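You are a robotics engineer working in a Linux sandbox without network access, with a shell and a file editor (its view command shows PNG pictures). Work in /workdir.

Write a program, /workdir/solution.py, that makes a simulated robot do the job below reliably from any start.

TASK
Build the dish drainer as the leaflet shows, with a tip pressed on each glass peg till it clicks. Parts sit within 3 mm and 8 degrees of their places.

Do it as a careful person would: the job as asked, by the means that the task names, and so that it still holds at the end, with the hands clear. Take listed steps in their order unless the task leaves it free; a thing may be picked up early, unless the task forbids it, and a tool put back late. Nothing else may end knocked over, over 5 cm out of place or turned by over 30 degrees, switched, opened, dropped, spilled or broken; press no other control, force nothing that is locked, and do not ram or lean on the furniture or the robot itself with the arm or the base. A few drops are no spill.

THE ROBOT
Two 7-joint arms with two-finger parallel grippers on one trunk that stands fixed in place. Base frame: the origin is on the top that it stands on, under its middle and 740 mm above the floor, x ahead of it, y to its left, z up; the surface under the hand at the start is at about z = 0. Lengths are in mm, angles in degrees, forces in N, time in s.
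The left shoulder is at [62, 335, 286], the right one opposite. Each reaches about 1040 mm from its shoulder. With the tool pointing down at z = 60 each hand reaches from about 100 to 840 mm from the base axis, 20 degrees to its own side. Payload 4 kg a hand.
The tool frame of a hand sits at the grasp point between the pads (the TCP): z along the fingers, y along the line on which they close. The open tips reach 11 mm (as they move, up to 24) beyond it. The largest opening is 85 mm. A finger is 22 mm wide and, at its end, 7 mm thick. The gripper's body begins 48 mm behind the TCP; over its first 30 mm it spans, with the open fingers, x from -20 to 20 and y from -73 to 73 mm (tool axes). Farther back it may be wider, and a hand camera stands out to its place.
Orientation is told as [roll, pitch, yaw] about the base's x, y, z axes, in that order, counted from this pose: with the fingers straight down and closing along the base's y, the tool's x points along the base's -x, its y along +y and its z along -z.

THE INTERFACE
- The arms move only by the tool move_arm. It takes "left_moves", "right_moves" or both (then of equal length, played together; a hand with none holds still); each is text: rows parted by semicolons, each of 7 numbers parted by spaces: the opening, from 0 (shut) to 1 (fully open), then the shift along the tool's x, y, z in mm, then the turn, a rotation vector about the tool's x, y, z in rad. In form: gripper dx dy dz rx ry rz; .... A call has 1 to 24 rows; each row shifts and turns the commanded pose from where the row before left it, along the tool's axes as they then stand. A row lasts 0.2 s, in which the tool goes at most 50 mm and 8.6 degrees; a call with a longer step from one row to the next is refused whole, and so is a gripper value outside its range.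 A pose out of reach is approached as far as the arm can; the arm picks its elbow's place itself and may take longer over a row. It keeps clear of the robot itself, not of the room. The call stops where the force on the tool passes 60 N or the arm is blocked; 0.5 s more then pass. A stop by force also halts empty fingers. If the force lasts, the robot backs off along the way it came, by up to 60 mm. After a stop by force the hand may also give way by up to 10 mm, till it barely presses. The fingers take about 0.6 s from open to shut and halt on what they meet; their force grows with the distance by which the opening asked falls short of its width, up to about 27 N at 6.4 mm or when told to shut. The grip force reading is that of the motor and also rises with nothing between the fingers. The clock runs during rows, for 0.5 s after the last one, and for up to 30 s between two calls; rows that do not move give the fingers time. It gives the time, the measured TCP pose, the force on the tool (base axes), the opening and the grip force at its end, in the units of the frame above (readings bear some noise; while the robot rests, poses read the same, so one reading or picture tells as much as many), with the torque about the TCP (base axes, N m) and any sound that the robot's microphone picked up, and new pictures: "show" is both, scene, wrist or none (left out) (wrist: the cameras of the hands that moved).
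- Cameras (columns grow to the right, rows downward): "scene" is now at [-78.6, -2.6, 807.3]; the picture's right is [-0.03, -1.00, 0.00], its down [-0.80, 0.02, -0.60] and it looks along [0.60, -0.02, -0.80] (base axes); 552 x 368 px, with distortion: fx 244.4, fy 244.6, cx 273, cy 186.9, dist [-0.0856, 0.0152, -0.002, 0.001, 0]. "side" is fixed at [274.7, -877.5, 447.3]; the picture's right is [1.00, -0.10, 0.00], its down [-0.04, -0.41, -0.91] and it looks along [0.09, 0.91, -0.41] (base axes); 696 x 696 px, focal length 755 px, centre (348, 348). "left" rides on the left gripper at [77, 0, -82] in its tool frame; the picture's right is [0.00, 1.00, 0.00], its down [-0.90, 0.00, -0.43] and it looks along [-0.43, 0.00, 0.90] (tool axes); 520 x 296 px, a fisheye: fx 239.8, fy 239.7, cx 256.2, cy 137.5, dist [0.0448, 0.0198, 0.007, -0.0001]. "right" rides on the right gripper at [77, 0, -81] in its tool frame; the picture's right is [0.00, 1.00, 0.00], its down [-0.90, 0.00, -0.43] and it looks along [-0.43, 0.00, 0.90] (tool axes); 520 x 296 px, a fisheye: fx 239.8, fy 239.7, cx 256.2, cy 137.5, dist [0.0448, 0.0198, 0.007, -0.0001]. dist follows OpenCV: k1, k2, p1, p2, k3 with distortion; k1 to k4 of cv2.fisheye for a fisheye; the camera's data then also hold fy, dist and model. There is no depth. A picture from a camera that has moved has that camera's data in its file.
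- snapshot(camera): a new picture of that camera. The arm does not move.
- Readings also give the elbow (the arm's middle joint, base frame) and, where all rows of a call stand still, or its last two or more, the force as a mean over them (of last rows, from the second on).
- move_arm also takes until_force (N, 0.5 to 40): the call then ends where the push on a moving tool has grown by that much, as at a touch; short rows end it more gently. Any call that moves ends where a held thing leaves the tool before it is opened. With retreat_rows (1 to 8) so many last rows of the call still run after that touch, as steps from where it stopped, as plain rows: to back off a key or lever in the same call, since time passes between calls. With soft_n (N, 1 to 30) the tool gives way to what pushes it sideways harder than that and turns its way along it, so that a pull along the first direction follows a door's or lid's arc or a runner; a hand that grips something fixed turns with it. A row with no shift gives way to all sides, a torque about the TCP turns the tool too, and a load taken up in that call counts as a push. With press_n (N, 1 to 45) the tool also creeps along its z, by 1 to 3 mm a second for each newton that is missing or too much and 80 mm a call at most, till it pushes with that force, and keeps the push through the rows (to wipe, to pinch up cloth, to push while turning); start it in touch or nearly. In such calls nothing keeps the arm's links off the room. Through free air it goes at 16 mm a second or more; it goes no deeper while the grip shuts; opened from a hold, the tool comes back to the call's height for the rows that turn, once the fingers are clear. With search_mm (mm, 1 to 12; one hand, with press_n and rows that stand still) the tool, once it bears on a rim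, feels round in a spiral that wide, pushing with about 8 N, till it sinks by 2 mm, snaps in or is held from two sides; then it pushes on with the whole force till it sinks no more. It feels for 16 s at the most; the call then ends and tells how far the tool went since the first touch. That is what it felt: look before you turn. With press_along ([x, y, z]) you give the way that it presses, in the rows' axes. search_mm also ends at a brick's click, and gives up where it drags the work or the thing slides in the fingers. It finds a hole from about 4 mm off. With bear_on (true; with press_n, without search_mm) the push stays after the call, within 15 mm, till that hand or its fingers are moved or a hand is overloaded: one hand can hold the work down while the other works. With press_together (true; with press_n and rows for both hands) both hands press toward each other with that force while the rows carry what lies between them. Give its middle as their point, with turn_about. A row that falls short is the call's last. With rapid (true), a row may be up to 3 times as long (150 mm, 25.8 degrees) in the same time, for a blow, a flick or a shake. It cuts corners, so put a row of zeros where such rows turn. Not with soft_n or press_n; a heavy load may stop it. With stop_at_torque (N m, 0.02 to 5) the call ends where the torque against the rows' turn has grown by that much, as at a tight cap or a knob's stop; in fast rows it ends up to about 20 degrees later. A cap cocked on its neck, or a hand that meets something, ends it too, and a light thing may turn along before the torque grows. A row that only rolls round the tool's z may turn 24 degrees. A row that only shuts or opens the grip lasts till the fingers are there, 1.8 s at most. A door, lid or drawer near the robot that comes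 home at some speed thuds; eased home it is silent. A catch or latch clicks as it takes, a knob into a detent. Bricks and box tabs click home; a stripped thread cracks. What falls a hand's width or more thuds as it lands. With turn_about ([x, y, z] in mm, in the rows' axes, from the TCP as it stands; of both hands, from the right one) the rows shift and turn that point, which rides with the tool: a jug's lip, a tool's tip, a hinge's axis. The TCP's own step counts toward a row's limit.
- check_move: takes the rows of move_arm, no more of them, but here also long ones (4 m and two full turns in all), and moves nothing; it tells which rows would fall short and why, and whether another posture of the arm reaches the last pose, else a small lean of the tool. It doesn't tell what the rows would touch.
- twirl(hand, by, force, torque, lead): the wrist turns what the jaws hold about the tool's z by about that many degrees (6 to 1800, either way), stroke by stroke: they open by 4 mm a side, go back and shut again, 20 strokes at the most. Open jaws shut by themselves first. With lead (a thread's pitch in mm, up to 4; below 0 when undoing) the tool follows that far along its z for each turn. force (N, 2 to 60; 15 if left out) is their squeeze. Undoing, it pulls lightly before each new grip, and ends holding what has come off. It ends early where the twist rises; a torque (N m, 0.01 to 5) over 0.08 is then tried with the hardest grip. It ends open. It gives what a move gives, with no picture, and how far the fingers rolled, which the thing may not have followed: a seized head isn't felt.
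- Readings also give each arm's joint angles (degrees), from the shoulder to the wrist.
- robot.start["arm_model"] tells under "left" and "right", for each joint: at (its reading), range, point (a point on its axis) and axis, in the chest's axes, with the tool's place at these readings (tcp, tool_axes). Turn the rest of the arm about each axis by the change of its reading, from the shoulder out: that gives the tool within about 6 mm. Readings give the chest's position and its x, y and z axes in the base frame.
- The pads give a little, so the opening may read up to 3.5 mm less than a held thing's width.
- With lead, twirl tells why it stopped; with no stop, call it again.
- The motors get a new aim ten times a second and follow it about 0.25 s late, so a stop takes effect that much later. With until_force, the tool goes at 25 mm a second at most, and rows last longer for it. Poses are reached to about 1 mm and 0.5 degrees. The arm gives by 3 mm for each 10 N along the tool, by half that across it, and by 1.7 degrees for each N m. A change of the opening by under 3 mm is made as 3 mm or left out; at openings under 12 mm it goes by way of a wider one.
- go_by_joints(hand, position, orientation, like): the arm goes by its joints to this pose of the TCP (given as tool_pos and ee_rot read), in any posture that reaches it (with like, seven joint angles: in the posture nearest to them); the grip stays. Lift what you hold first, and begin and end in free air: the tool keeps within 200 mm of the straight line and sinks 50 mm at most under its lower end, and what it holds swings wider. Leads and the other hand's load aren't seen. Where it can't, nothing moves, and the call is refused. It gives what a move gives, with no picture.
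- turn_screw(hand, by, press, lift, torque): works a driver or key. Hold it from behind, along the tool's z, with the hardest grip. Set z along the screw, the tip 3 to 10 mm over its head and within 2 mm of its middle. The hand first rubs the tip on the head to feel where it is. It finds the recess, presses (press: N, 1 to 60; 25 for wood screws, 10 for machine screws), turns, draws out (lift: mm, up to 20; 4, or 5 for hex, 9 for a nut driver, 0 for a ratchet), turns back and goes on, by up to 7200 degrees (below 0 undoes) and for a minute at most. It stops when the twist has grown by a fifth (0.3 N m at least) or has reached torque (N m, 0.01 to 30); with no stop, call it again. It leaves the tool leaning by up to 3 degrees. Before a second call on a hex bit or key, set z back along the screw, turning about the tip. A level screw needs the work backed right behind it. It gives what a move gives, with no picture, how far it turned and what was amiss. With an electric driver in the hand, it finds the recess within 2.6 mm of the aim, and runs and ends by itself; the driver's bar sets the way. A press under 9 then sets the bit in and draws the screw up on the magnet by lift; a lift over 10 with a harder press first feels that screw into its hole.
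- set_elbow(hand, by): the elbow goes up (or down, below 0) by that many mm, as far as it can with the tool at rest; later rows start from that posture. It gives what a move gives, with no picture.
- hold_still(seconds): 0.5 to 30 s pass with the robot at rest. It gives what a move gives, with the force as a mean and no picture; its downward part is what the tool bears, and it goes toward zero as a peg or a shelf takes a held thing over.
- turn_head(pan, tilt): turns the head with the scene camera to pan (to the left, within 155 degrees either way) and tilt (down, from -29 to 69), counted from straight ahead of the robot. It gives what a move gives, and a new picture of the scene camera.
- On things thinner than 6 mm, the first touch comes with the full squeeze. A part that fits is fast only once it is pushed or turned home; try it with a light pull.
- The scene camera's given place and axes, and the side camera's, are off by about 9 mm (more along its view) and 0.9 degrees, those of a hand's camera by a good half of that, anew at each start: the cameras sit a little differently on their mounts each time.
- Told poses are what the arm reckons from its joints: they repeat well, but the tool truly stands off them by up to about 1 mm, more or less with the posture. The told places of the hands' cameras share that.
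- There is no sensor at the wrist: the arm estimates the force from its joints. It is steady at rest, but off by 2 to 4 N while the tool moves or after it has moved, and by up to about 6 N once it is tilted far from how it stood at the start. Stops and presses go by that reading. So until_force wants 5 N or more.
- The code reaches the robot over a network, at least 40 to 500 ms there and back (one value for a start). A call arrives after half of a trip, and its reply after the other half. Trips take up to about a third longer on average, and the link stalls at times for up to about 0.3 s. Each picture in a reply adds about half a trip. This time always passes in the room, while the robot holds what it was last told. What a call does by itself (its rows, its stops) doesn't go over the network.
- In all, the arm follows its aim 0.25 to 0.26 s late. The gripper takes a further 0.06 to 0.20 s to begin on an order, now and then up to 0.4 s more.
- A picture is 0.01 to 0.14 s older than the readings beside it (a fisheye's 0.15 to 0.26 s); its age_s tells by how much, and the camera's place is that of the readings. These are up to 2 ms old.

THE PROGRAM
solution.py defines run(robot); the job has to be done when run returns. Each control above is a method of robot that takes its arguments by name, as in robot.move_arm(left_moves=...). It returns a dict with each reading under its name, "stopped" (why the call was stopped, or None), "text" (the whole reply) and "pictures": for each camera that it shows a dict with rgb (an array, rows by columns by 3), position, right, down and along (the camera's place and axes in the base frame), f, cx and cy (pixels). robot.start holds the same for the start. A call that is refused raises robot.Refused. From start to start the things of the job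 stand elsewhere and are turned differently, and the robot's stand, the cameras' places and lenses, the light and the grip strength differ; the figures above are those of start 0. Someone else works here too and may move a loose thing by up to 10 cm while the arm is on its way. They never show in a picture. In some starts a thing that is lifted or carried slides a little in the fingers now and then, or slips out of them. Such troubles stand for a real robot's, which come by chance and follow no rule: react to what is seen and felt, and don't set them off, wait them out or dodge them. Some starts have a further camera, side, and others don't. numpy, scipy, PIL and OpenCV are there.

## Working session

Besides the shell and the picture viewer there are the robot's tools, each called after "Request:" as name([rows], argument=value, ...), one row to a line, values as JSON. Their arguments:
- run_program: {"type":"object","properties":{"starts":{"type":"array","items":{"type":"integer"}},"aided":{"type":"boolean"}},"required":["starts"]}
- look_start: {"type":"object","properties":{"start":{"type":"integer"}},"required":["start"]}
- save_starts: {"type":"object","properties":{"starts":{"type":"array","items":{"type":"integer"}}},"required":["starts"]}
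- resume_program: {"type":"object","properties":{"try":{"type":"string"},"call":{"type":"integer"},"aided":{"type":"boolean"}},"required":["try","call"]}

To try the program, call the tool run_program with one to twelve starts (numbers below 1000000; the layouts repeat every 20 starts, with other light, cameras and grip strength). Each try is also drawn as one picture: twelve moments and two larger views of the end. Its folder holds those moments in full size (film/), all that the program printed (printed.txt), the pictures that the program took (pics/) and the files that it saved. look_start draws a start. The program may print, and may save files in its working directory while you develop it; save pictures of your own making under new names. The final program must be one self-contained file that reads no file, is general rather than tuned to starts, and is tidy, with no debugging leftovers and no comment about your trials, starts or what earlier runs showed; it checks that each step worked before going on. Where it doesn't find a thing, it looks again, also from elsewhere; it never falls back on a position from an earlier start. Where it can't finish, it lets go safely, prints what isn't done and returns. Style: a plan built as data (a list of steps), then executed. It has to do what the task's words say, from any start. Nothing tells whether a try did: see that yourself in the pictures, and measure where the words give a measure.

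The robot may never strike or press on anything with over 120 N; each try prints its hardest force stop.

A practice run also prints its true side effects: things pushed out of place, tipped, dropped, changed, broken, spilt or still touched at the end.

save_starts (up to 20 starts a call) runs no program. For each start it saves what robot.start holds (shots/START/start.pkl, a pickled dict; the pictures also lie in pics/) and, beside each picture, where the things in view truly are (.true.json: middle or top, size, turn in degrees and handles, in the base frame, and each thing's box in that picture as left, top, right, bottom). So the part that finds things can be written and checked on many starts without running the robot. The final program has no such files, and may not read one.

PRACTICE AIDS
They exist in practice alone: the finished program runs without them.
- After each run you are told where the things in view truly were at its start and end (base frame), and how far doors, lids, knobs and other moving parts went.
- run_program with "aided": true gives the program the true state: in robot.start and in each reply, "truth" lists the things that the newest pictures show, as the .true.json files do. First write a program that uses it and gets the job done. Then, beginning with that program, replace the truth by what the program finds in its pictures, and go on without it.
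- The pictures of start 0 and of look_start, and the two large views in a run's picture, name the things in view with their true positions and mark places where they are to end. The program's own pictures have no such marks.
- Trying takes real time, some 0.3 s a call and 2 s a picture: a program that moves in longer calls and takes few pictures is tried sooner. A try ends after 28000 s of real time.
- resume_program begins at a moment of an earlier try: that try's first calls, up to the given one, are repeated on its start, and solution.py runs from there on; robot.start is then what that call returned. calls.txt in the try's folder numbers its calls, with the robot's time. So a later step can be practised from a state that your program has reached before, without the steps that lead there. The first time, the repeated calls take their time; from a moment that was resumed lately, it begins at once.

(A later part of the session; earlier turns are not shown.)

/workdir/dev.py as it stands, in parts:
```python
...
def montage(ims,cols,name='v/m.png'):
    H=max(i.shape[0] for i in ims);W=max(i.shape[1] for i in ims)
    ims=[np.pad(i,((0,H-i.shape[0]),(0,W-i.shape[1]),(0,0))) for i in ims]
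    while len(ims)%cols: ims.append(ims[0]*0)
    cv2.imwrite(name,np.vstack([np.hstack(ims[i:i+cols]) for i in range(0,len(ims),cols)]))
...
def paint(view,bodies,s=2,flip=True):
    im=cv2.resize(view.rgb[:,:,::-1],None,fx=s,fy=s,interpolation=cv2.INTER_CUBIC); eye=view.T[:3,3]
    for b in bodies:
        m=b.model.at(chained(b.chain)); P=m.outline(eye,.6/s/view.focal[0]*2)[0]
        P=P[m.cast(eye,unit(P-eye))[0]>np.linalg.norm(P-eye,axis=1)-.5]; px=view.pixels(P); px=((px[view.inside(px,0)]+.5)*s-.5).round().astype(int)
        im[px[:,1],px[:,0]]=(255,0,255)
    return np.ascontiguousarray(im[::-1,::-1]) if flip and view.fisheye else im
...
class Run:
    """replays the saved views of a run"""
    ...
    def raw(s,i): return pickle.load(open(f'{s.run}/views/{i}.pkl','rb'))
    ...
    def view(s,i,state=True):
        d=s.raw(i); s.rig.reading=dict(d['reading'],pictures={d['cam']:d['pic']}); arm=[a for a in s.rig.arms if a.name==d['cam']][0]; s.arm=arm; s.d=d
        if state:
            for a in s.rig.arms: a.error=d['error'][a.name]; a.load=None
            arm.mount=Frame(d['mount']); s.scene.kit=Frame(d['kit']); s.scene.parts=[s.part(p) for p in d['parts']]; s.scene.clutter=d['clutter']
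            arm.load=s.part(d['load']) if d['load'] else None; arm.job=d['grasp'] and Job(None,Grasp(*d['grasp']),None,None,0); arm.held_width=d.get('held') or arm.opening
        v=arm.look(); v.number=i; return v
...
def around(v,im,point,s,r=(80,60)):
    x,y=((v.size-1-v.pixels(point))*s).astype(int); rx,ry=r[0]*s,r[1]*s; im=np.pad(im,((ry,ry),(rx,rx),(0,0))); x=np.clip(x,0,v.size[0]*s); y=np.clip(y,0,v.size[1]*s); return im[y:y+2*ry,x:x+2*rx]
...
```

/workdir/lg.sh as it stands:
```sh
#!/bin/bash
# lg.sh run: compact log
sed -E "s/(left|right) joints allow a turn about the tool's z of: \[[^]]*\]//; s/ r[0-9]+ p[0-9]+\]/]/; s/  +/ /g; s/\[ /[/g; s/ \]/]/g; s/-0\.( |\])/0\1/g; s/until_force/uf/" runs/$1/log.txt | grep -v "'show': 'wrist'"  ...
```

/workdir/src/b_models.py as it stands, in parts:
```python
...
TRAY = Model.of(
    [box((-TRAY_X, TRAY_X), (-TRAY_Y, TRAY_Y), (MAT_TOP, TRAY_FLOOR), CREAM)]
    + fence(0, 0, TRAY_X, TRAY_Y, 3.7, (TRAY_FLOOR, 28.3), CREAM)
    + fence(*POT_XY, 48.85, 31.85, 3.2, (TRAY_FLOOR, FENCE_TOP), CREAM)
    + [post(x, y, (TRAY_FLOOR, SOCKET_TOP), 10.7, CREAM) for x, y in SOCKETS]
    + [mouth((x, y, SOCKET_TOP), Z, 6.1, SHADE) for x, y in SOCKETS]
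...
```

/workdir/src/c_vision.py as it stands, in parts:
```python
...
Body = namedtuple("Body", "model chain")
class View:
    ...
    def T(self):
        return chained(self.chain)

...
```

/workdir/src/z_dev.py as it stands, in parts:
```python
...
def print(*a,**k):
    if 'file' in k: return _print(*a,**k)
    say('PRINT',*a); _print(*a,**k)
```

```bash
cd /workdir; ./lg.sh 010_start21 230 | awk '/===== peg 5/,/search done/' | head -60; cat dev.py | head -80
```

```text
[266s c112] ===== peg 5
[266s c112] job 0.5s peg[464.1, -427.6, 61.0] tilt0 yaw-0 d0 right g0 cost0.37 pick tilt0 cam-60 place tilt0 cam-30
[280s c120] taken w 12.1 load [0.2 0. 0.1 0. 0.2 0.]
[284s c122] mv 2 {} foot [-0.2 -0.1 35.1 -0.2 0 0.] F [-0.5 1.8 0.1] w 12.1
[285s c123] align 28 load [-0.7 -0.1 0.3 0. -1.2 0.] tool [-1.3 -1.8 1.3] ok 0.77
[287s c124] mv 2 {'uf': 8} foot [0.4 0 27.8 0.2 -0.4 0] F [-0.6 2.8 -0.5] w 12.1
[288s c125] align 29 load [0 -0.1 0 -0.1 -0.2 0.] tool [0. -0.1 -0.1] ok 0.74
[290s c126] mv 1 {'uf': 8} foot [0.1 0.3 26.8 0.2 -0.1 0] F [-1. 2.1 -0.8] w 12.1
[291s c127] mv 3 {'uf': 8} foot [-1. -0.2 22.6 -0.3 0.4 0] F [0. 1.6 -1.1] w 12.1
[293s c128] mv 7 {'uf': 7} foot [0.8 -0.4 20.2 -0.4 -0.1 0.] F [0.1 0.7 0.3] w 12.1 stopped in row 7 (right hand): F
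[311s c129] mv 2 {'press_n': 9, 'search_mm': 3, 'press_along': [-0.025626377734662913, -0.002366012848999913, 0.9996687905238412]} foot [2.1 -0.3 18.6 0.3 0 0] F [-2. 4.4 6.5] w 11.7 the right tool went since the first touch: [1.1
[312s c130] mv 3 {} foot [1. -2.8 19.6 -0.2 0. 0] F [-0.7 1.7 -0.2] w 11.7
[313s c131] mv 2 {} foot [1.2 -2.6 35.5 -0.2 0 0.] F [0. 0.8 -0.7] w 11.7
[314s c132] align 30 load [-0.5 0.2 -0.4 0.2 1.3 0] tool [0.2 0.2 0.5] ok 0.72
[316s c133] mv 3 {'uf': 8} foot [0 0. 29.2 -0.2 -0.1 0.] F [0.5 0.4 1.9] w 11.7
[318s c134] align 31 load [-1.4 0 -0.6 0 1.6 0.] tool [0.1 0. -0.1] ok 0.77
[319s c135] mv 2 {'uf': 8} foot [0. 0.7 26.1 0.3 0.2 0.] F [-1.6 0.4 0.7] w 11.7
[321s c136] mv 2 {'uf': 8} foot [0. 0.2 22.9 0.3 0.2 0.] F [-0.5 0.7 -0.2] w 11.7
[323s c137] mv 7 {'uf': 7} foot [0.4 -0.3 19.3 -0.3 -0.4 0.] F [-1.2 2.7 0.9] w 11.7 stopped in row 7 (right hand): F
[340s c138] mv 2 {'press_n': 9, 'search_mm': 3, 'press_along': [0.022821081880627116, -0.002060627468123646, 0.9997374415496476]} foot [0.1 0.7 16.8 -0.6 -0.2 0.] F [-1.4 -0.9 7.1] w 11.7 the right tool went since the first touch:
[342s c139] mv 3 {} foot [-0.5 1.3 16.9 -0.2 0. 0] F [0.4 2.1 -0.4] w 11.7
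[343s c140] mv 4 {'uf': 9} foot [-0.7 1.3 16.8 -0.2 0 0.] F [-0.2 2.5 -0.1] w 11.7 stopped in row 3 (right hand): F
[344s c141] align 32 load [1.8 -0.1 0.6 -0.2 -0.6 0.] tool [0.4 -0.4 0.2] ok 0.63
[346s c142] mv 4 {'uf': 14} foot [1.4 0.7 15.5 0 0 0.] F [-0.5 3.4 -0.8] w 11.7 stopped in row 4 (right hand): F
[348s c143] align 33 load [-0.4 0 0 -0.1 -0.3 0.] tool [-0.3 0.4 -0.2] ok 0.64
[350s c144] mv 3 {} foot [0.1 0.8 35.5 0.2 0.3 0.] F [-0.8 2. -2.5] w 11.7
[351s c145] align 34 load [0. -0.1 0. -0.1 0.1 0.] tool [0 0.2 0.6] ok 0.76
[352s c146] mv 2 {'uf': 8} foot [0.7 0.6 28.6 0. -0.1 0] F [-0.7 0.5 1.2] w 11.7
[354s c147] align 35 load [0. 0.1 -0.1 0.2 0 0] tool [-0.2 0.2 0] ok 0.77
[355s c148] mv 1 {'uf': 8} foot [-0.5 -0.4 25.6 0.2 0.1 0.] F [-1.2 2.2 0.8] w 11.7
[356s c149] mv 2 {'uf': 8} foot [0.7 0.3 23.5 -0.4 -0.1 0.] F [-1.9 2.7 -0.7] w 11.7
[359s c150] mv 8 {'uf': 7} foot [0.1 0.4 16.6 0.2 -0.1 0] F [-0.9 2.6 0.9] w 11.7
[360s c151] mv 4 {'uf': 9} foot [0.2 0 15.6 0.1 0 0] F [-1.4 1.3 0.8] w 11.7 stopped in row 3 (right hand): F
[362s c152] align 36 load [0.1 -0.1 0. -0.1 0.1 0.] tool [-0.3 -0.2 0.1] ok 0.70
[364s c153] mv 4 {'uf': 14} foot [0.4 0.8 14.4 0.1 0 0] F [-0.8 1.9 -2.1] w 11.7 stopped in row 4 (right hand): F
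[365s c154] align 37 load [-0.8 0. -0.2 0. 0.6 0] tool [-0.1 1.2 -0.2] ok 0.68
[367s c155] mv 3 {} foot [-0.1 -0.4 35. -0.2 -0.5 0.] F [-0.7 1.8 -1.8] w 11.7
[367s c155] PRINT peg 5: the glass peg does not go in
[367s c155] SET_DOWN [466. -432. 77.]
[373s c159] align 38 load [0.4 0.1 -0.5 0.1 -0.5 0] tool [-0.2 -0.1 0.3] ok 0.75
[376s c160] ! move_arm stopped in row 9 (right hand): the force on the tool changed by as much as was asked; the commanded pose now lies on the row's line, as far along as the tool got
[384s c165] view 39 (1.4s) -peg[460.5, -424.4, 60.9] tilt1 yaw-241 d200; +peg[340.5, -757.2, 10.0] tilt90 yaw1 d404;
[390s c167] view 40 (0.8s) -peg[340.5, -757.2, 10.0] tilt90 yaw1 d404;
[396s c169] view 41 (1.4s) +peg[394.2, -752.9, 7.5] tilt90 yaw29 d310;
[396s c169] search done; missing []
[946s c423] ===== peg 5
[946s c423] job 0.0s peg[434.8, -395.5, 18.0] tilt90 yaw-231 d200 None
[946s c423] job 0.0s peg[434.8, -395.5, 18.0] tilt90 yaw-231 d200 None
[946s c423] job 0.1s peg[434.8, -395.5, 18.0] tilt90 yaw-231 d200 None
[946s c423] ===== tip 4
[946s c423] job 1.3s tip[458.8, 1.1, 31.6] tilt0 yaw0 d192 None
[946s c423] job 0.1s tip[530.2, 51.2, 8.9] tilt90 yaw-185 d185 None
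[946s c423] job 1.4s tip[458.8, 1.1, 31.6] tilt0 yaw0 d192 None
[946s c423] job 1.1s tip[458.8, 1.1, 31.6] tilt0 yaw0 d192 None
[946s c423] job 0.0s tip[458.8, 1.1, 31.6] tilt0 yaw0 d192 None
[946s c423] job 0.1s tip[530.2, 51.2, 8.9] tilt90 yaw-185 d185 None
[946s c423] job 0.2s tip[530.2, 51.2, 8.9] tilt90 yaw-185 d185 None
[946s c423] job 0.0s tip[530.2, 51.2, 8.9] tilt90 yaw-185 d185 None
[946s c423] ===== tip 5
[946s c423] ===== rail 2
import pickle,sys,glob,time,json
for f in sorted(glob.glob('/workdir/src/[a-y]_*.py')): exec(compile(open(f).read(),f,'exec'))
np.set_printoptions(suppress=True,linewidth=200,precision=2)
def six(T): v=twist_of(T); return np.r_[v[:3],np.degrees(v[3:])].round(2)
def draw(groups,s=2,flip=True):
    v=groups[0].view; im=cv2.resize(v.rgb[:,:,::-1],None,fx=s,fy=s,interpolation=cv2.INTER_CUBIC)
    for e in groups:
        if e.view is not v: continue
        for p,ok in zip(v.pixels(e.points()),e.confirmed()):
            x,y=((p+.5)*s-.5).round().astype(int); im[max(y,0):y+2,max(x,0):x+2]=(0,255,0) if ok else (0,0,255)
    return np.ascontiguousarray(im[::-1,::-1]) if flip and v.fisheye else im
def montage(ims,cols,name='v/m.png'):
    H=max(i.shape[0] for i in ims);W=max(i.shape[1] for i in ims)
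    ims=[np.pad(i,((0,H-i.shape[0]),(0,W-i.shape[1]),(0,0))) for i in ims]
    while len(ims)%cols: ims.append(ims[0]*0)
    cv2.imwrite(name,np.vstack([np.hstack(ims[i:i+cols]) for i in range(0,len(ims),cols)]))
def byview(groups):
    d={}
    for e in groups: d.setdefault(id(e.view),[]).append(e)
    return list(d.values())
class FR:
    class Refused(Exception): pass
def fake(s):
    r=FR(); r.start=pickle.load(open(f'shots/{s}/start.pkl','rb')); return Rig(r)
def truth(s):
    return list({(t['name'],tuple(t['centre'])):t for f in glob.glob(f'shots/{s}/pics/*.true.json') for t in json.load(open(f))['things']}.values())
def paint(view,bodies,s=2,flip=True):
    im=cv2.resize(view.rgb[:,:,::-1],None,fx=s,fy=s,interpolation=cv2.INTER_CUBIC); eye=view.T[:3,3]
    for b in bodies:
        m=b.model.at(chained(b.chain)); P=m.outline(eye,.6/s/view.focal[0]*2)[0]
        P=P[m.cast(eye,unit(P-eye))[0]>np.linalg.norm(P-eye,axis=1)-.5]; px=view.pixels(P); px=((px[view.inside(px,0)]+.5)*s-.5).round().astype(int)
        im[px[:,1],px[:,0]]=(255,0,255)
    return np.ascontiguousarray(im[::-1,::-1]) if flip and view.fisheye else im
def desc(p):
    T=p.T; return f"{p.kind.name.split()[-1]}{p.middle.round(1).tolist()} tilt{np.degrees(np.arccos(T[2,2].clip(-1,1))):.0f} yaw{np.degrees(np.arctan2(T[1,1],T[0,1]))-90:.0f} d{p.seen_from:.0f}"
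KN={k.name:k for k in KINDS}
class Run:
    """replays the saved views of a run"""
    def __init__(s,run):
        s.run=run if '/' in run else 'runs/'+run; r=FR(); r.start=pickle.load(open(s.run+'/start.pkl','rb')); s.rig=Rig(r); s.scene=Scene(s.rig); s.truth=r.start.get('truth')
        s.n=len(glob.glob(s.run+'/views/*.pkl')); s.mover=Mover(s.rig,s.scene); s.lookout=Lookout(s.rig,s.scene,s.mover)
        s.rig.call=lambda *a,**k:None
    def raw(s,i): return pickle.load(open(f'{s.run}/views/{i}.pkl','rb'))
    def part(s,p):
        ch=[]
        for T,E,sp in p['chain']: f=Frame(E); f.T=T; f.spread=sp; ch.append(f)
        q=Part(KN[p['kind']],ch,p['seen'],p['standing']); q.slot=p['slot'] and next(x for x in PLAN if x.name==p['slot']); q.home=p.get('home',True); return q
    def view(s,i,state=True):
        d=s.raw(i); s.rig.reading=dict(d['reading'],pictures={d['cam']:d['pic']}); arm=[a for a in s.rig.arms if a.name==d['cam']][0]; s.arm=arm; s.d=d
        if state:
            for a in s.rig.arms: a.error=d['error'][a.name]; a.load=None
            arm.mount=Frame(d['mount']); s.scene.kit=Frame(d['kit']); s.scene.parts=[s.part(p) for p in d['parts']]; s.scene.clutter=d['clutter']
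            arm.load=s.part(d['load']) if d['load'] else None; arm.job=d['grasp'] and Job(None,Grasp(*d['grasp']),None,None,0); arm.held_width=d.get('held') or arm.opening
        v=arm.look(); v.number=i; return v
    def calibrated(s):
        try: kit,mounts,errors=pickle.load(open(s.run+'/cal.pkl','rb'))
        except FileNotFoundError:
            s.scene.kit=Frame(s.raw(0)['kit'])
            for k,arm in enumerate(s.rig.arms):
                vs=[s.view(i,False) for i in range(4*k,4*k+4)]; assert s.lookout.fit_camera(arm,vs,k==0)
            kit,mounts,errors=s.scene.kit.T,[a.mount.T for a in s.rig.arms],[a.error for a in s.rig.arms]; pickle.dump((kit,mounts,errors),open(s.run+'/cal.pkl','wb'))
        s.scene.kit=Frame(kit); s.scene.parts=s.scene.stocked()
        for a,m,e in zip(s.rig.arms,mounts,errors): a.mount=Frame(m); a.error=e
        return s
def tdesc(T): return ' '.join(f"{t['name'].split()[-1]}{[int(x) for x in t['centre']]}y{t['yaw']:.0f}t{t['tilt']}" for t in T if t['name'] not in('plate hoop','glass peg','pot divider'))
def around(v,im,point,s,r=(80,60)):
    x,y=((v.size-1-v.pixels(point))*s).astype(int); rx,ry=r[0]*s,r[1]*s; im=np.pad(im,((ry,ry),(rx,rx),(0,0))); x=np.clip(x,0,v.size[0]*s); y=np.clip(y,0,v.size[1]*s); return im[y:y+2*ry,x:x+2*rx]
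def near(R,kind,p): return min((q for q in R.scene.parts if q.kind is kind),key=lambda q:np.linalg.norm(q.middle-p))
```

```bash
cd /workdir; export OMP_NUM_THREADS=1 OPENBLAS_NUM_THREADS=1; cat > sv.py <<'E'
# sv.py run cols scale views... : paints the believed state over saved views
from dev import *
R=Run(sys.argv[1]); cols=int(sys.argv[2]); s=int(sys.argv[3]); ims=[]
for a in sys.argv[4:]:
    bare=a.endswith('b'); i=int(a.rstrip('b')); v=R.view(i)
    bodies=[] if bare else [Body(TRAY,[R.scene.kit])]+[p.body for p in R.scene.parts]+v.robot[:1]+v.robot[3:]
    im=paint(v,bodies,s); cv2.putText(im,a,(5,20),0,.7,(0,255,255),2); ims.append(im)
montage(ims,cols)
E
python3 sv.py 010_start21 2 2 25 29 32 37; grep -A14 -E "^--- (129|138) " runs/010_start21/replies.txt | cut -c1-400 | grep -v "^left\|truth"
```

```text
--- 129 move_arm {'right_moves': '0.00000 0.00000 0.00000 0.00000 0.00000 0.00000 0.00000; 0.0..', 'press_n': 9, 'search_mm': 3, 'press_along': '[-0.025626377734662913, -0.002366012848999913, 0.99966879052..'}
time: 310.8
right_tool_pos: [467.0, -171.2, 108.0]
right_ee_rot: [-0.3, 1.4, 150.2]
right_contact_force: [-2.0, 4.4, 6.5]
right_mean force: [-1.72, 1.7, 7.28]
--
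--- 138 move_arm {'right_moves': '0.00000 0.00000 0.00000 0.00000 0.00000 0.00000 0.00000; 0.0..', 'press_n': 9, 'search_mm': 3, 'press_along': '[0.022821081880627116, -0.002060627468123646, 0.999737441549..'}
time: 340.4
right_tool_pos: [466.7, -169.8, 105.5]
right_ee_rot: [0.6, -0.8, 150.3]
right_contact_force: [-1.4, -0.9, 7.1]
right_mean force: [-1.74, 1.5, 7.49]
```

View /workdir/v/m.png

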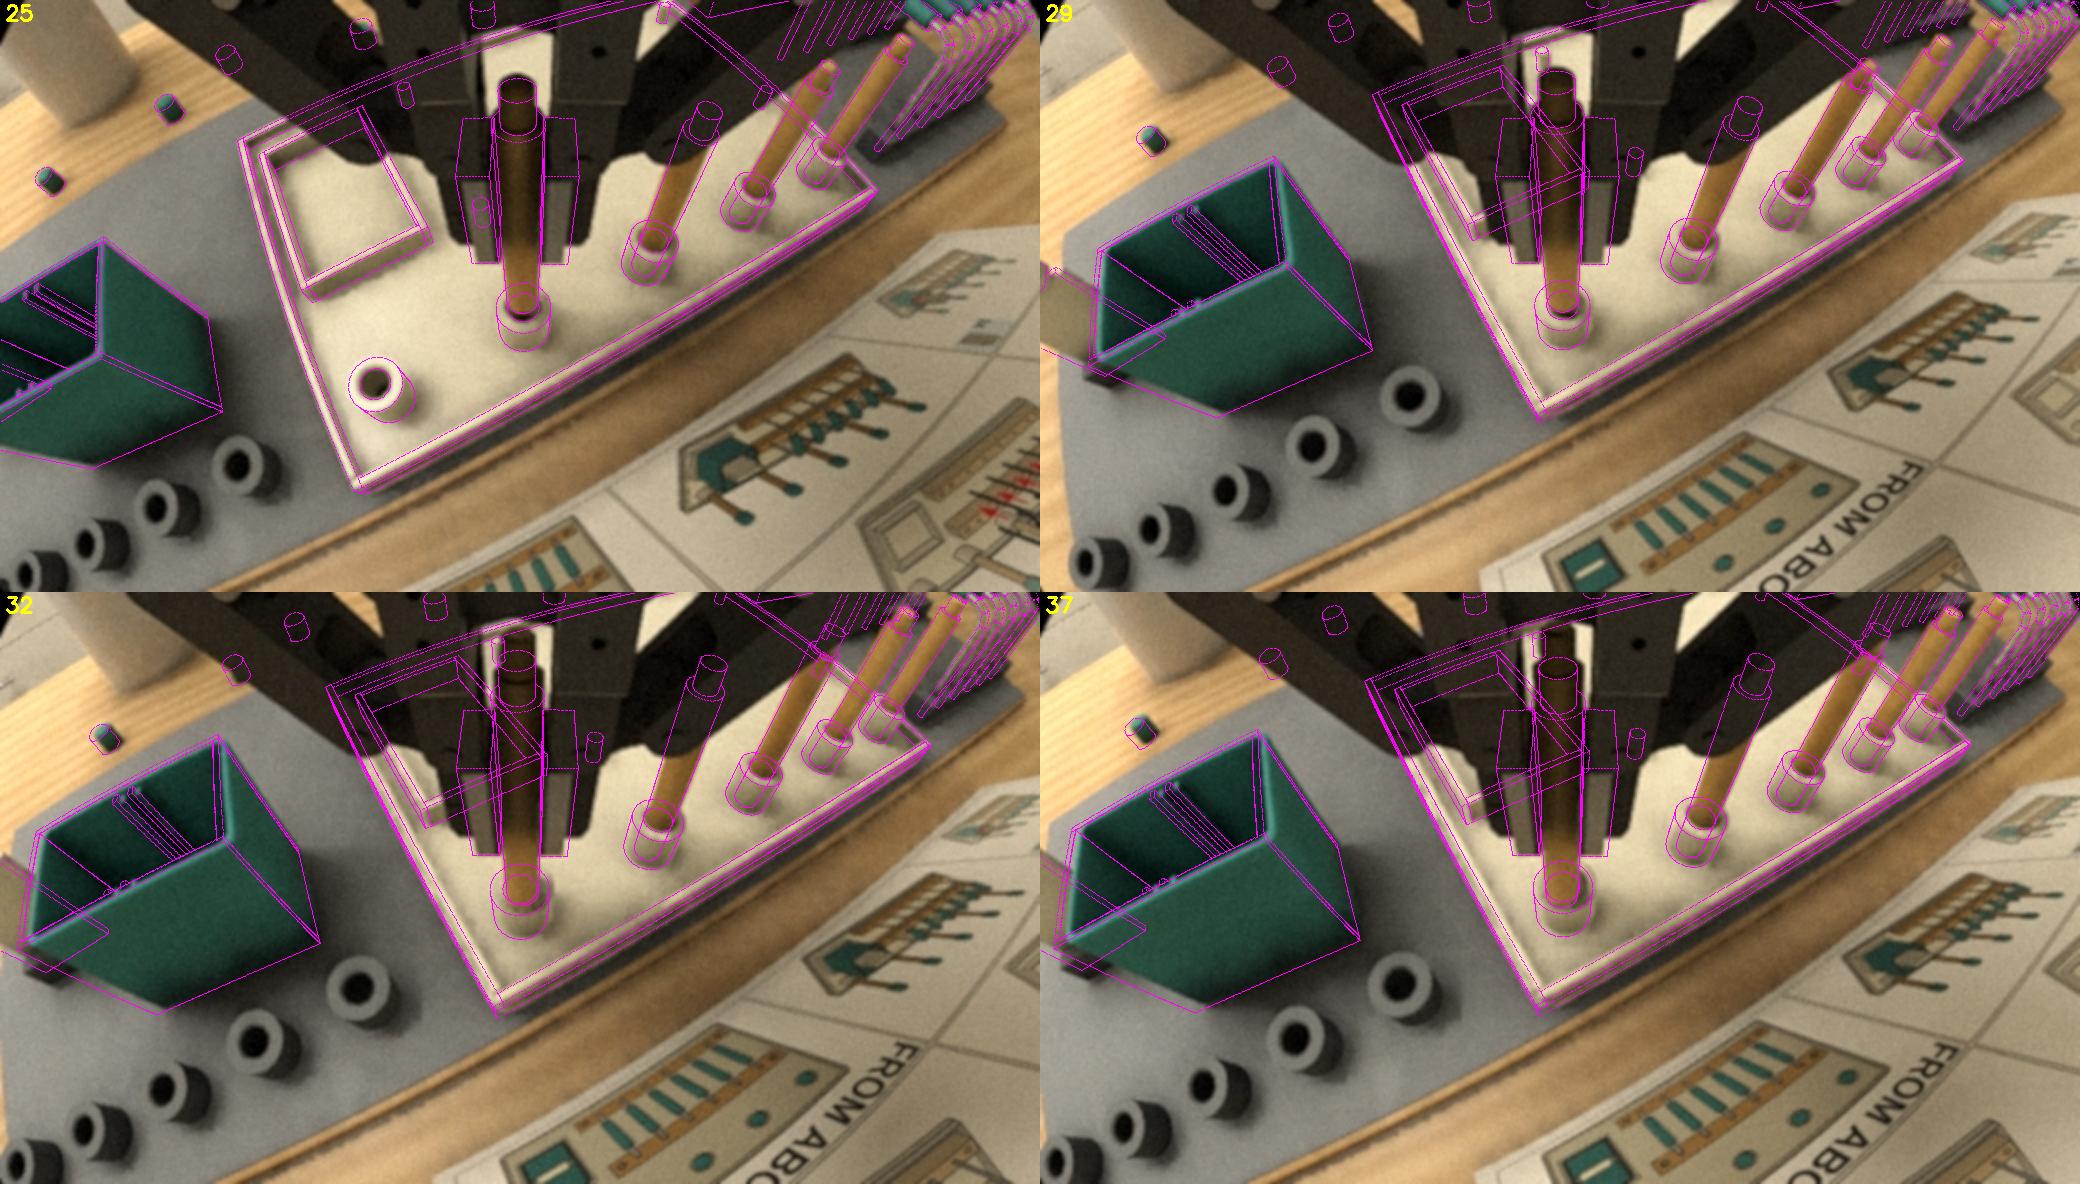

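```bash
cd /workdir; grep -E "since the first touch" runs/010_start21/replies.txt | cut -c1-400; grep -E "^--- (12[0-9]|13[0-9]) |right_joint ang" runs/010_start21/replies.txt | grep -A1 -E "^--- (122|128|137) " | cut -c1-100;  ./lg.sh 010_start21 150 | awk '/===== peg 4/,/===== peg 5/' | grep mv
```

```text
the right tool went since the first touch: [1.1, -1.0, -1.5]
the right tool went since the first touch: [-0.4, 1.2, -2.5]
--- 122 move_arm {'right_moves': '0.00000 0.03873 0.08392 20.59999 0.00107 0.00070 -0.00036; 0..'}
right_joint angles: [20.3, 30.0, -2.2, 104.1, 1.9, 46.0, -53.6]
--
--- 128 move_arm {'right_moves': '0.00000 0.06247 -0.02705 0.94954 0.00107 0.00050 0.00002; 0...', '
right_joint angles: [21.5, 30.7, -1.2, 105.9, 3.1, 42.5, -54.8]
--
--- 137 move_arm {'right_moves': '0.00000 0.00385 0.00029 0.98423 -0.00036 0.00066 0.00001; 0...', '
right_joint angles: [19.5, 31.9, -1.8, 104.1, 0.6, 44.7, -51.7]
[248s c101] mv 2 {} foot [-0.1 -0.2 34.6 0 0 0.] F [-0.4 2.7 -0.1] w 12.1
[252s c103] mv 2 {'uf': 8} foot [-0.1 -0.4 28.7 0. 0 0] F [0.4 3.2 -0.3] w 12.1
[254s c105] mv 1 {'uf': 8} foot [0.3 0.4 26.4 0.1 0 0] F [0.1 3.9 -0.4] w 12.1
[256s c106] mv 2 {'uf': 8} foot [0.6 0. 23.3 0.1 0 0] F [0.4 3.1 -0.2] w 12.1
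[258s c107] mv 8 {'uf': 7} foot [-0.2 0 15.7 0.1 0 0] F [-0.1 2.4 -1.1] w 12.1
[260s c108] mv 4 {'uf': 9} foot [-0.2 0.3 3.4 0.1 0 0] F [-0.3 3.4 0.5] w 12.1
[262s c109] mv 12 {'uf': 9} foot [-0.2 0.2 0.1 0.1 0 0] F [-1. 1.9 2.] w 12.1 stopped in row 9 (right hand): F
```

```bash
cd /workdir; export OMP_NUM_THREADS=1 OPENBLAS_NUM_THREADS=1; cat > zv.py <<'E'
# zv.py run cols scale rx ry views... : zoom about the load's foot (or 'x,y,z' given after @)
from dev import *
R=Run(sys.argv[1]); cols=int(sys.argv[2]); s=int(sys.argv[3]); r=(int(sys.argv[4]),int(sys.argv[5])); ims=[]
for a in sys.argv[6:]:
    a,_,at=a.partition('@'); bare=a.endswith('b'); i=int(a.rstrip('b')); v=R.view(i)
    bodies=[] if bare else [Body(TRAY,[R.scene.kit])]+[p.body for p in R.scene.parts]+v.robot[3:]
    p=np.array(eval(at),float) if at else (R.arm.T@R.arm.load.T)[:3,3]
    im=np.ascontiguousarray(around(v,paint(v,bodies,s),p,s,r)); cv2.putText(im,a,(5,20),0,.7,(0,255,255),2); ims.append(im)
montage(ims,cols)
E
python3 zv.py 010_start21 4 8 22 26 25 25b 29 29b 31 31b 35 35b
```

```text
(no output)
```

View /workdir/v/m.png

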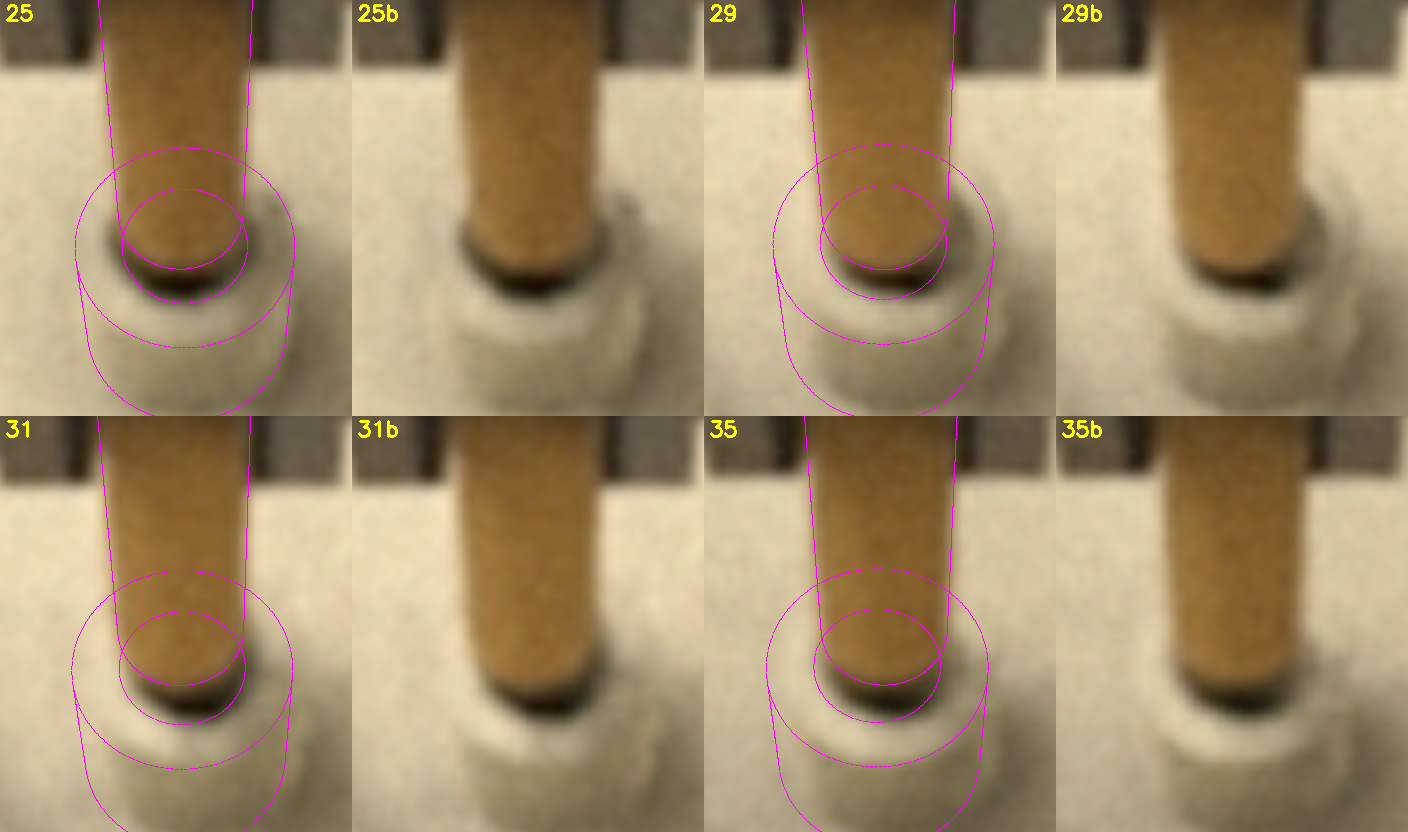

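```bash
cd /workdir; ls runs/010_start21/film/; ./lg.sh 010_start21 150 | awk '/===== tip 1/,/===== rail 1/' | grep -E " mv |=====|taken|PRESS|verify" | sed -E "s/stopped in row ([0-9]+) \([a-z]+ hand\):/stop\1/; s/^\[[0-9]+s /[/" | head -90
```

```text
00_0s.png
01_41s.png
02_67s.png
03_129s.png
04_163s.png
05_228s.png
06_283s.png
07_427s.png
08_529s.png
09_724s.png
10_849s.png
11_980s.png
[c178] ===== tip 1
[c188] taken w 14.8 load [-0.5 0. -0.1 0. -0.3 0.]
[c190] mv 1 {} foot [0 0.8 24.9 -0.2 0.4 0] F [-0.8 1.3 0.6] w 14.8
[c192] mv 3 {'uf': 8} foot [-0.2 0.2 16.8 0.1 -0.1 0] F [-1.3 2.4 1.3] w 16.8
[c194] mv 1 {'uf': 8} foot [0.4 -0.3 14.8 -0.2 -0.3 0.] F [-0.8 2.8 0.] w 16.8
[c195] mv 3 {'uf': 8} foot [-0.4 0.2 11.4 -0.1 0.2 0] F [-1.1 3.6 0.] w 16.8
[c196] mv 8 {'uf': 7} foot [0. 0.5 5.1 -0.1 0.2 0] F [0. 2.4 3.4] w 16.8
[c197] mv 4 {} foot [0.1 0.7 3.5 0.3 -0.3 0] F [-0.5 2.3 4.8] w 16.8
[c198] mv 4 {} foot [-0.4 -0.4 2. 0. 0.2 0.] F [-1.7 1.9 5.2] w 16.8
[c199] mv 4 {} foot [1. 0.8 0.6 0.1 0 0] F [-1.8 2. 8.8] w 16.8
[c200] mv 4 {} foot [1.5 0.7 0.1 0. -0.4 0] F [-1.7 1.2 11.5] w 16.8
[c201] mv 4 {} foot [-0.8 -0.6 -3.8 0.1 -0.1 0] F [-0.7 1.7 8.5] w 16.8 heard: snap
[c202] mv 3 {} foot [-1.1 -1.1 -3.7 0. 0. 0.] F [-0.6 2.1 4.5] w 16.8
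[c205] verify tip 1 50 home True 1.00 [-0.5 0.1 -5.1 -0.6 0 0.]
[c205] ===== tip 2
[c221] taken w 14.4 load [-0.2 0. -0.6 0. 0 0.]
[c222] mv 2 {} foot [-263.7 -113.5 -6.7 76.4 -61.3 -66.4] F [-0.4 -0.7 -0.5] w 14.4
[c226] mv 2 {} foot [-0.9 0.4 21.2 0.1 0. 0.] F [1.3 1. 0.8] w 15.6
[c228] mv 2 {'uf': 8} foot [0.5 -0.5 17.2 -0.1 0 0.] F [1.1 0.5 -0.1] w 16.8
[c230] mv 2 {'uf': 8} foot [-0.4 0.3 14.4 -0.1 0.3 0] F [1.9 0.2 0.6] w 16.8
[c231] mv 2 {'uf': 8} foot [0. 0.1 11.4 0 -0.2 0.] F [1.4 0.2 0.7] w 16.8
[c232] mv 8 {'uf': 7} foot [1.3 -0.3 8.9 -0.4 -0.7 0.] F [1.4 0.7 2.3] w 16.8 stop8 F
[c233] mv 4 {} foot [-0.9 0.1 8.3 0.4 0.2 0.] F [1.1 0. 7.2] w 16.8
[c234] mv 4 {} foot [0.6 -1.5 8.2 -0.2 -0.2 0.] F [0.2 -0.3 11.7] w 16.8
[c235] mv 4 {} foot [0.5 -1.2 6.5 -0.3 -0.3 0.] F [0.8 -0.8 13.3] w 16.8
[c236] mv 4 {} foot [-0.9 1.3 0.7 0.1 0.2 0.] F [0.7 -0.5 8.9] w 16.0
[c237] mv 4 {} foot [0.5 -0.1 0.3 0.3 -0.2 0] F [0.4 0.1 13.3] w 16.0
[c238] mv 4 {} foot [0.9 -1. 0. -0.3 -0.5 0.] F [0.4 0.5 18.6] w 15.6
[c239] mv 4 {} foot [-0.1 0 -3.3 0.1 0. 0.] F [0.6 1.1 19.4] w 15.6
[c240] mv 5 {} foot [-1.8 1.7 -2.4 0.6 1.1 0.] F [1.7 0.7 4.3] w 15.6
[c243] verify tip 2 56 home False 0.09 [0 -0.1 -0.1 0. 0. 0.]
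[c256] taken w 14.4 load [0 0. 0 0. -0.1 0.]
[c258] mv 1 {} foot [-0.7 -0.9 22.2 0.1 0. 0.] F [-1.3 0.2 1.5] w 15.6
[c260] mv 3 {'uf': 8} foot [0.7 -0.5 17.7 0. 0 0] F [-0.6 -0.1 2.1] w 16.4
[c262] mv 2 {'uf': 8} foot [-0.6 0. 13.7 -0.1 -0.1 0.] F [-0.3 -0.8 2.] w 16.4
[c263] mv 2 {'uf': 8} foot [0.3 0. 11.8 -0.1 -0.1 0.] F [-0.2 -0.7 2.] w 16.4
[c264] mv 8 {'uf': 7} foot [0.6 -0.2 7.3 0.1 0 0] F [-0.1 -0.3 6.4] w 16.4
[c265] mv 4 {} foot [1.6 -0.1 7. 0 -0.2 0.] F [-0.5 -0.3 10.9] w 16.4
[c266] mv 4 {} foot [0.6 -0.7 6.5 -0.1 -0.3 0.] F [-0.2 -0.5 13.1] w 16.4
[c267] mv 4 {} foot [0.4 0.3 5. 0.2 0.1 0.] F [-0.4 -0.4 15.] w 16.4
[c268] mv 4 {} foot [-0.8 -0.1 -0.8 0 0.2 0] F [0.1 -0.5 11.9] w 16.8
[c269] mv 4 {} foot [0.5 -0.2 -1. -0.1 0.1 0] F [-0.3 -0.6 15.8] w 16.8
[c270] mv 4 {} foot [1.2 -0.6 -1.5 -0.2 -0.1 0.] F [-0.7 -0.7 19.7] w 16.8
[c271] mv 4 {} foot [0.2 -1.6 -3. -0.3 -0.2 0.] F [-0.4 -1.2 23.] w 16.8
[c272] mv 6 {} foot [-2.6 0.2 -2.5 -0.1 0.4 0] F [-0.1 -2.2 5.] w 16.8
[c275] verify tip 2 61 home False 0.64 [0.5 -0.2 -7.2 0.7 -0.5 0]
[c275] PRESS_HOME
[c290] verify tip 2 63 home True 0.75 [0.7 -0.3 -6.2 0.6 -0.6 0]
[c290] ===== tip 3
[c297] taken w 14.8 load [0.2 0. -0.5 0. 0.1 0.]
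[c299] mv 1 {} foot [-0.2 0.5 23.3 0.2 -0.2 0] F [-0.9 -0.9 1.7] w 15.6
[c301] mv 3 {'uf': 8} foot [0.4 -0.4 16.1 -0.3 0 0.] F [-1. -1.2 1.6] w 16.8
[c303] mv 1 {'uf': 8} foot [-0.1 -0.1 14.5 -0.2 -0.1 0.] F [-0.8 -1.1 1.6] w 16.8
[c304] mv 2 {'uf': 8} foot [-0.2 0. 11.5 0.4 -0.1 0] F [-1. -1.1 1.4] w 16.8
[c305] mv 8 {'uf': 7} foot [-0.2 0. 6.6 -0.3 0.3 0] F [-1. -1.8 6.] w 16.8 heard: thud
[c306] mv 4 {} foot [-0.1 0.1 5.1 0. 0.1 0.] F [-0.4 -1.5 7.3] w 16.8
[c307] mv 4 {} foot [0.8 -0.6 4. 0 0. 0] F [-0.6 -1.5 9.9] w 16.8
[c308] mv 4 {} foot [1. -0.4 3. 0.1 -0.4 0] F [-0.4 -2.4 13.5] w 16.8
[c309] mv 4 {} foot [-0.4 0.3 -0.7 0. -0.1 0] F [0.2 -2. 12.7] w 16.8 heard: snap
[c310] mv 4 {} foot [-1.2 1.2 -0.6 0.2 0.1 0.] F [0.3 -2.7 4.] w 16.8
[c313] verify tip 3 67 home True 1.00 [-1.5 0.8 1.4 0. 0.2 0.]
[c313] ===== tip 4
[c324] taken w 14.8 load [0. 0. 0 0. 0.1 0.]
[c327] mv 3 {'uf': 8} foot [-0.1 0.3 17.6 0.1 0. 0.] F [-0.3 -1.6 1.2] w 16.8
[c329] mv 2 {'uf': 8} foot [0.3 0. 13.7 -0.1 -0.1 0.] F [-0.3 -0.7 1.8] w 16.8
[c330] mv 2 {'uf': 8} foot [-0.7 0 11.5 -0.2 -0.1 0.] F [0.3 -0.6 1.7] w 16.8
[c331] mv 8 {'uf': 7} foot [1.8 -1.4 8.8 -0.3 -0.3 0.] F [-0.1 -0.4 7.8] w 16.8
[c332] mv 4 {} foot [0.7 -0.3 8.4 0. 0. 0.] F [0.7 -0.3 10.8] w 16.8
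[c333] mv 4 {} foot [-0.5 0 4.7 0.1 0.1 0.] F [0.7 -1. 10.1] w 16.8
[c334] mv 4 {} foot [0.2 -0.6 3.5 0. 0.1 0.] F [0.3 -1.4 11.3] w 16.8
[c335] mv 4 {} foot [1. -1.3 3. -0.3 -0.1 0.] F [0.1 -1.5 14.6] w 16.8
[c336] mv 4 {} foot [1.4 -0.2 2.8 -0.4 -0.5 0.] F [-0.2 -2.2 18.7] w 16.8
[c337] mv 4 {} foot [0.2 -1. 2.6 -0.3 -0.3 0.] F [0.5 -1.3 20.7] w 16.8
[c338] mv 4 {} foot [0.4 -1.1 2.3 -0.1 -0.3 0.] F [0.4 -1.7 24.3] w 16.8
[c339] mv 7 {} foot [-2.5 2. 2.6 0.6 0.5 0.] F [1.2 -2.1 9.] w 16.8
[c342] verify tip 4 72 home False 0.96 [0.2 -1.2 6. 1.5 0. 0.]
[c342] PRESS_HOME
[c358] verify tip 4 74 home False 0.23 [0. 0 -1.6 0.1 0 0]
[c368] taken w 14.8 load [0. 0. 0.1 0. -0.1 0.]
[c384] ===== tip 5
[c384] ===== rail 1
```

```bash
cd /workdir; export OMP_NUM_THREADS=1 OPENBLAS_NUM_THREADS=1; grep -n -B12 "heard:" runs/010_start21/replies.txt | grep -E "^[0-9]+-(--- |time)|heard" | cut -c1-110 | paste - - - | cut -c1-220; grep -E "heard|^--- " runs/010_start21/replies.txt | grep -B1 heard | cut -c1-80; python3 - <<'E'
from dev import *
R=Run('010_start21'); last=None
for i in range(R.n):
    d=R.raw(i); t=d['reading'].get('truth') or []
    s=' '.join(f"{x['name'].split()[-1]}{[int(y) for y in x['centre']]}t{x['tilt']}" for x in t if x['name'] in('cutlery pot',))
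    if s and s!=last: print(i,d['call'],d['cam'],s); last=s
E
```

```text
4531:heard: snap	6865:heard: thud	6954:heard: snap
8033:heard: thud		
--- 201 move_arm {'right_moves': '0.00000 -0.34030 -0.19252 0.74119 0.00151 -0.0
heard: snap
--
--- 305 move_arm {'left_moves': '0.00000 0.02176 -0.02710 0.91094 -0.00083 0.000
heard: thud
--
--- 309 move_arm {'left_moves': '0.00000 -0.23107 0.00249 0.75391 -0.00122 -0.00
heard: snap
--
--- 357 move_arm {'left_moves': '0.00000 0.57861 -0.22171 -12.62741 0.00221 0.00
heard: thud
0 5 left pot[396, -291, 50]t0
46 181 right pot[340, -295, 50]t0
70 326 left pot[406, -300, 39]t90
74 358 left pot[406, -299, 39]t90
```

```bash
cd /workdir; export OMP_NUM_THREADS=1 OPENBLAS_NUM_THREADS=1; python3 sv.py 010_start21 4 1 38 39b 40b 44b 45b 46b 53b 58b 61b 64b 65b 66b 67b 68b 69b 74b
```

```text
(no output)
```

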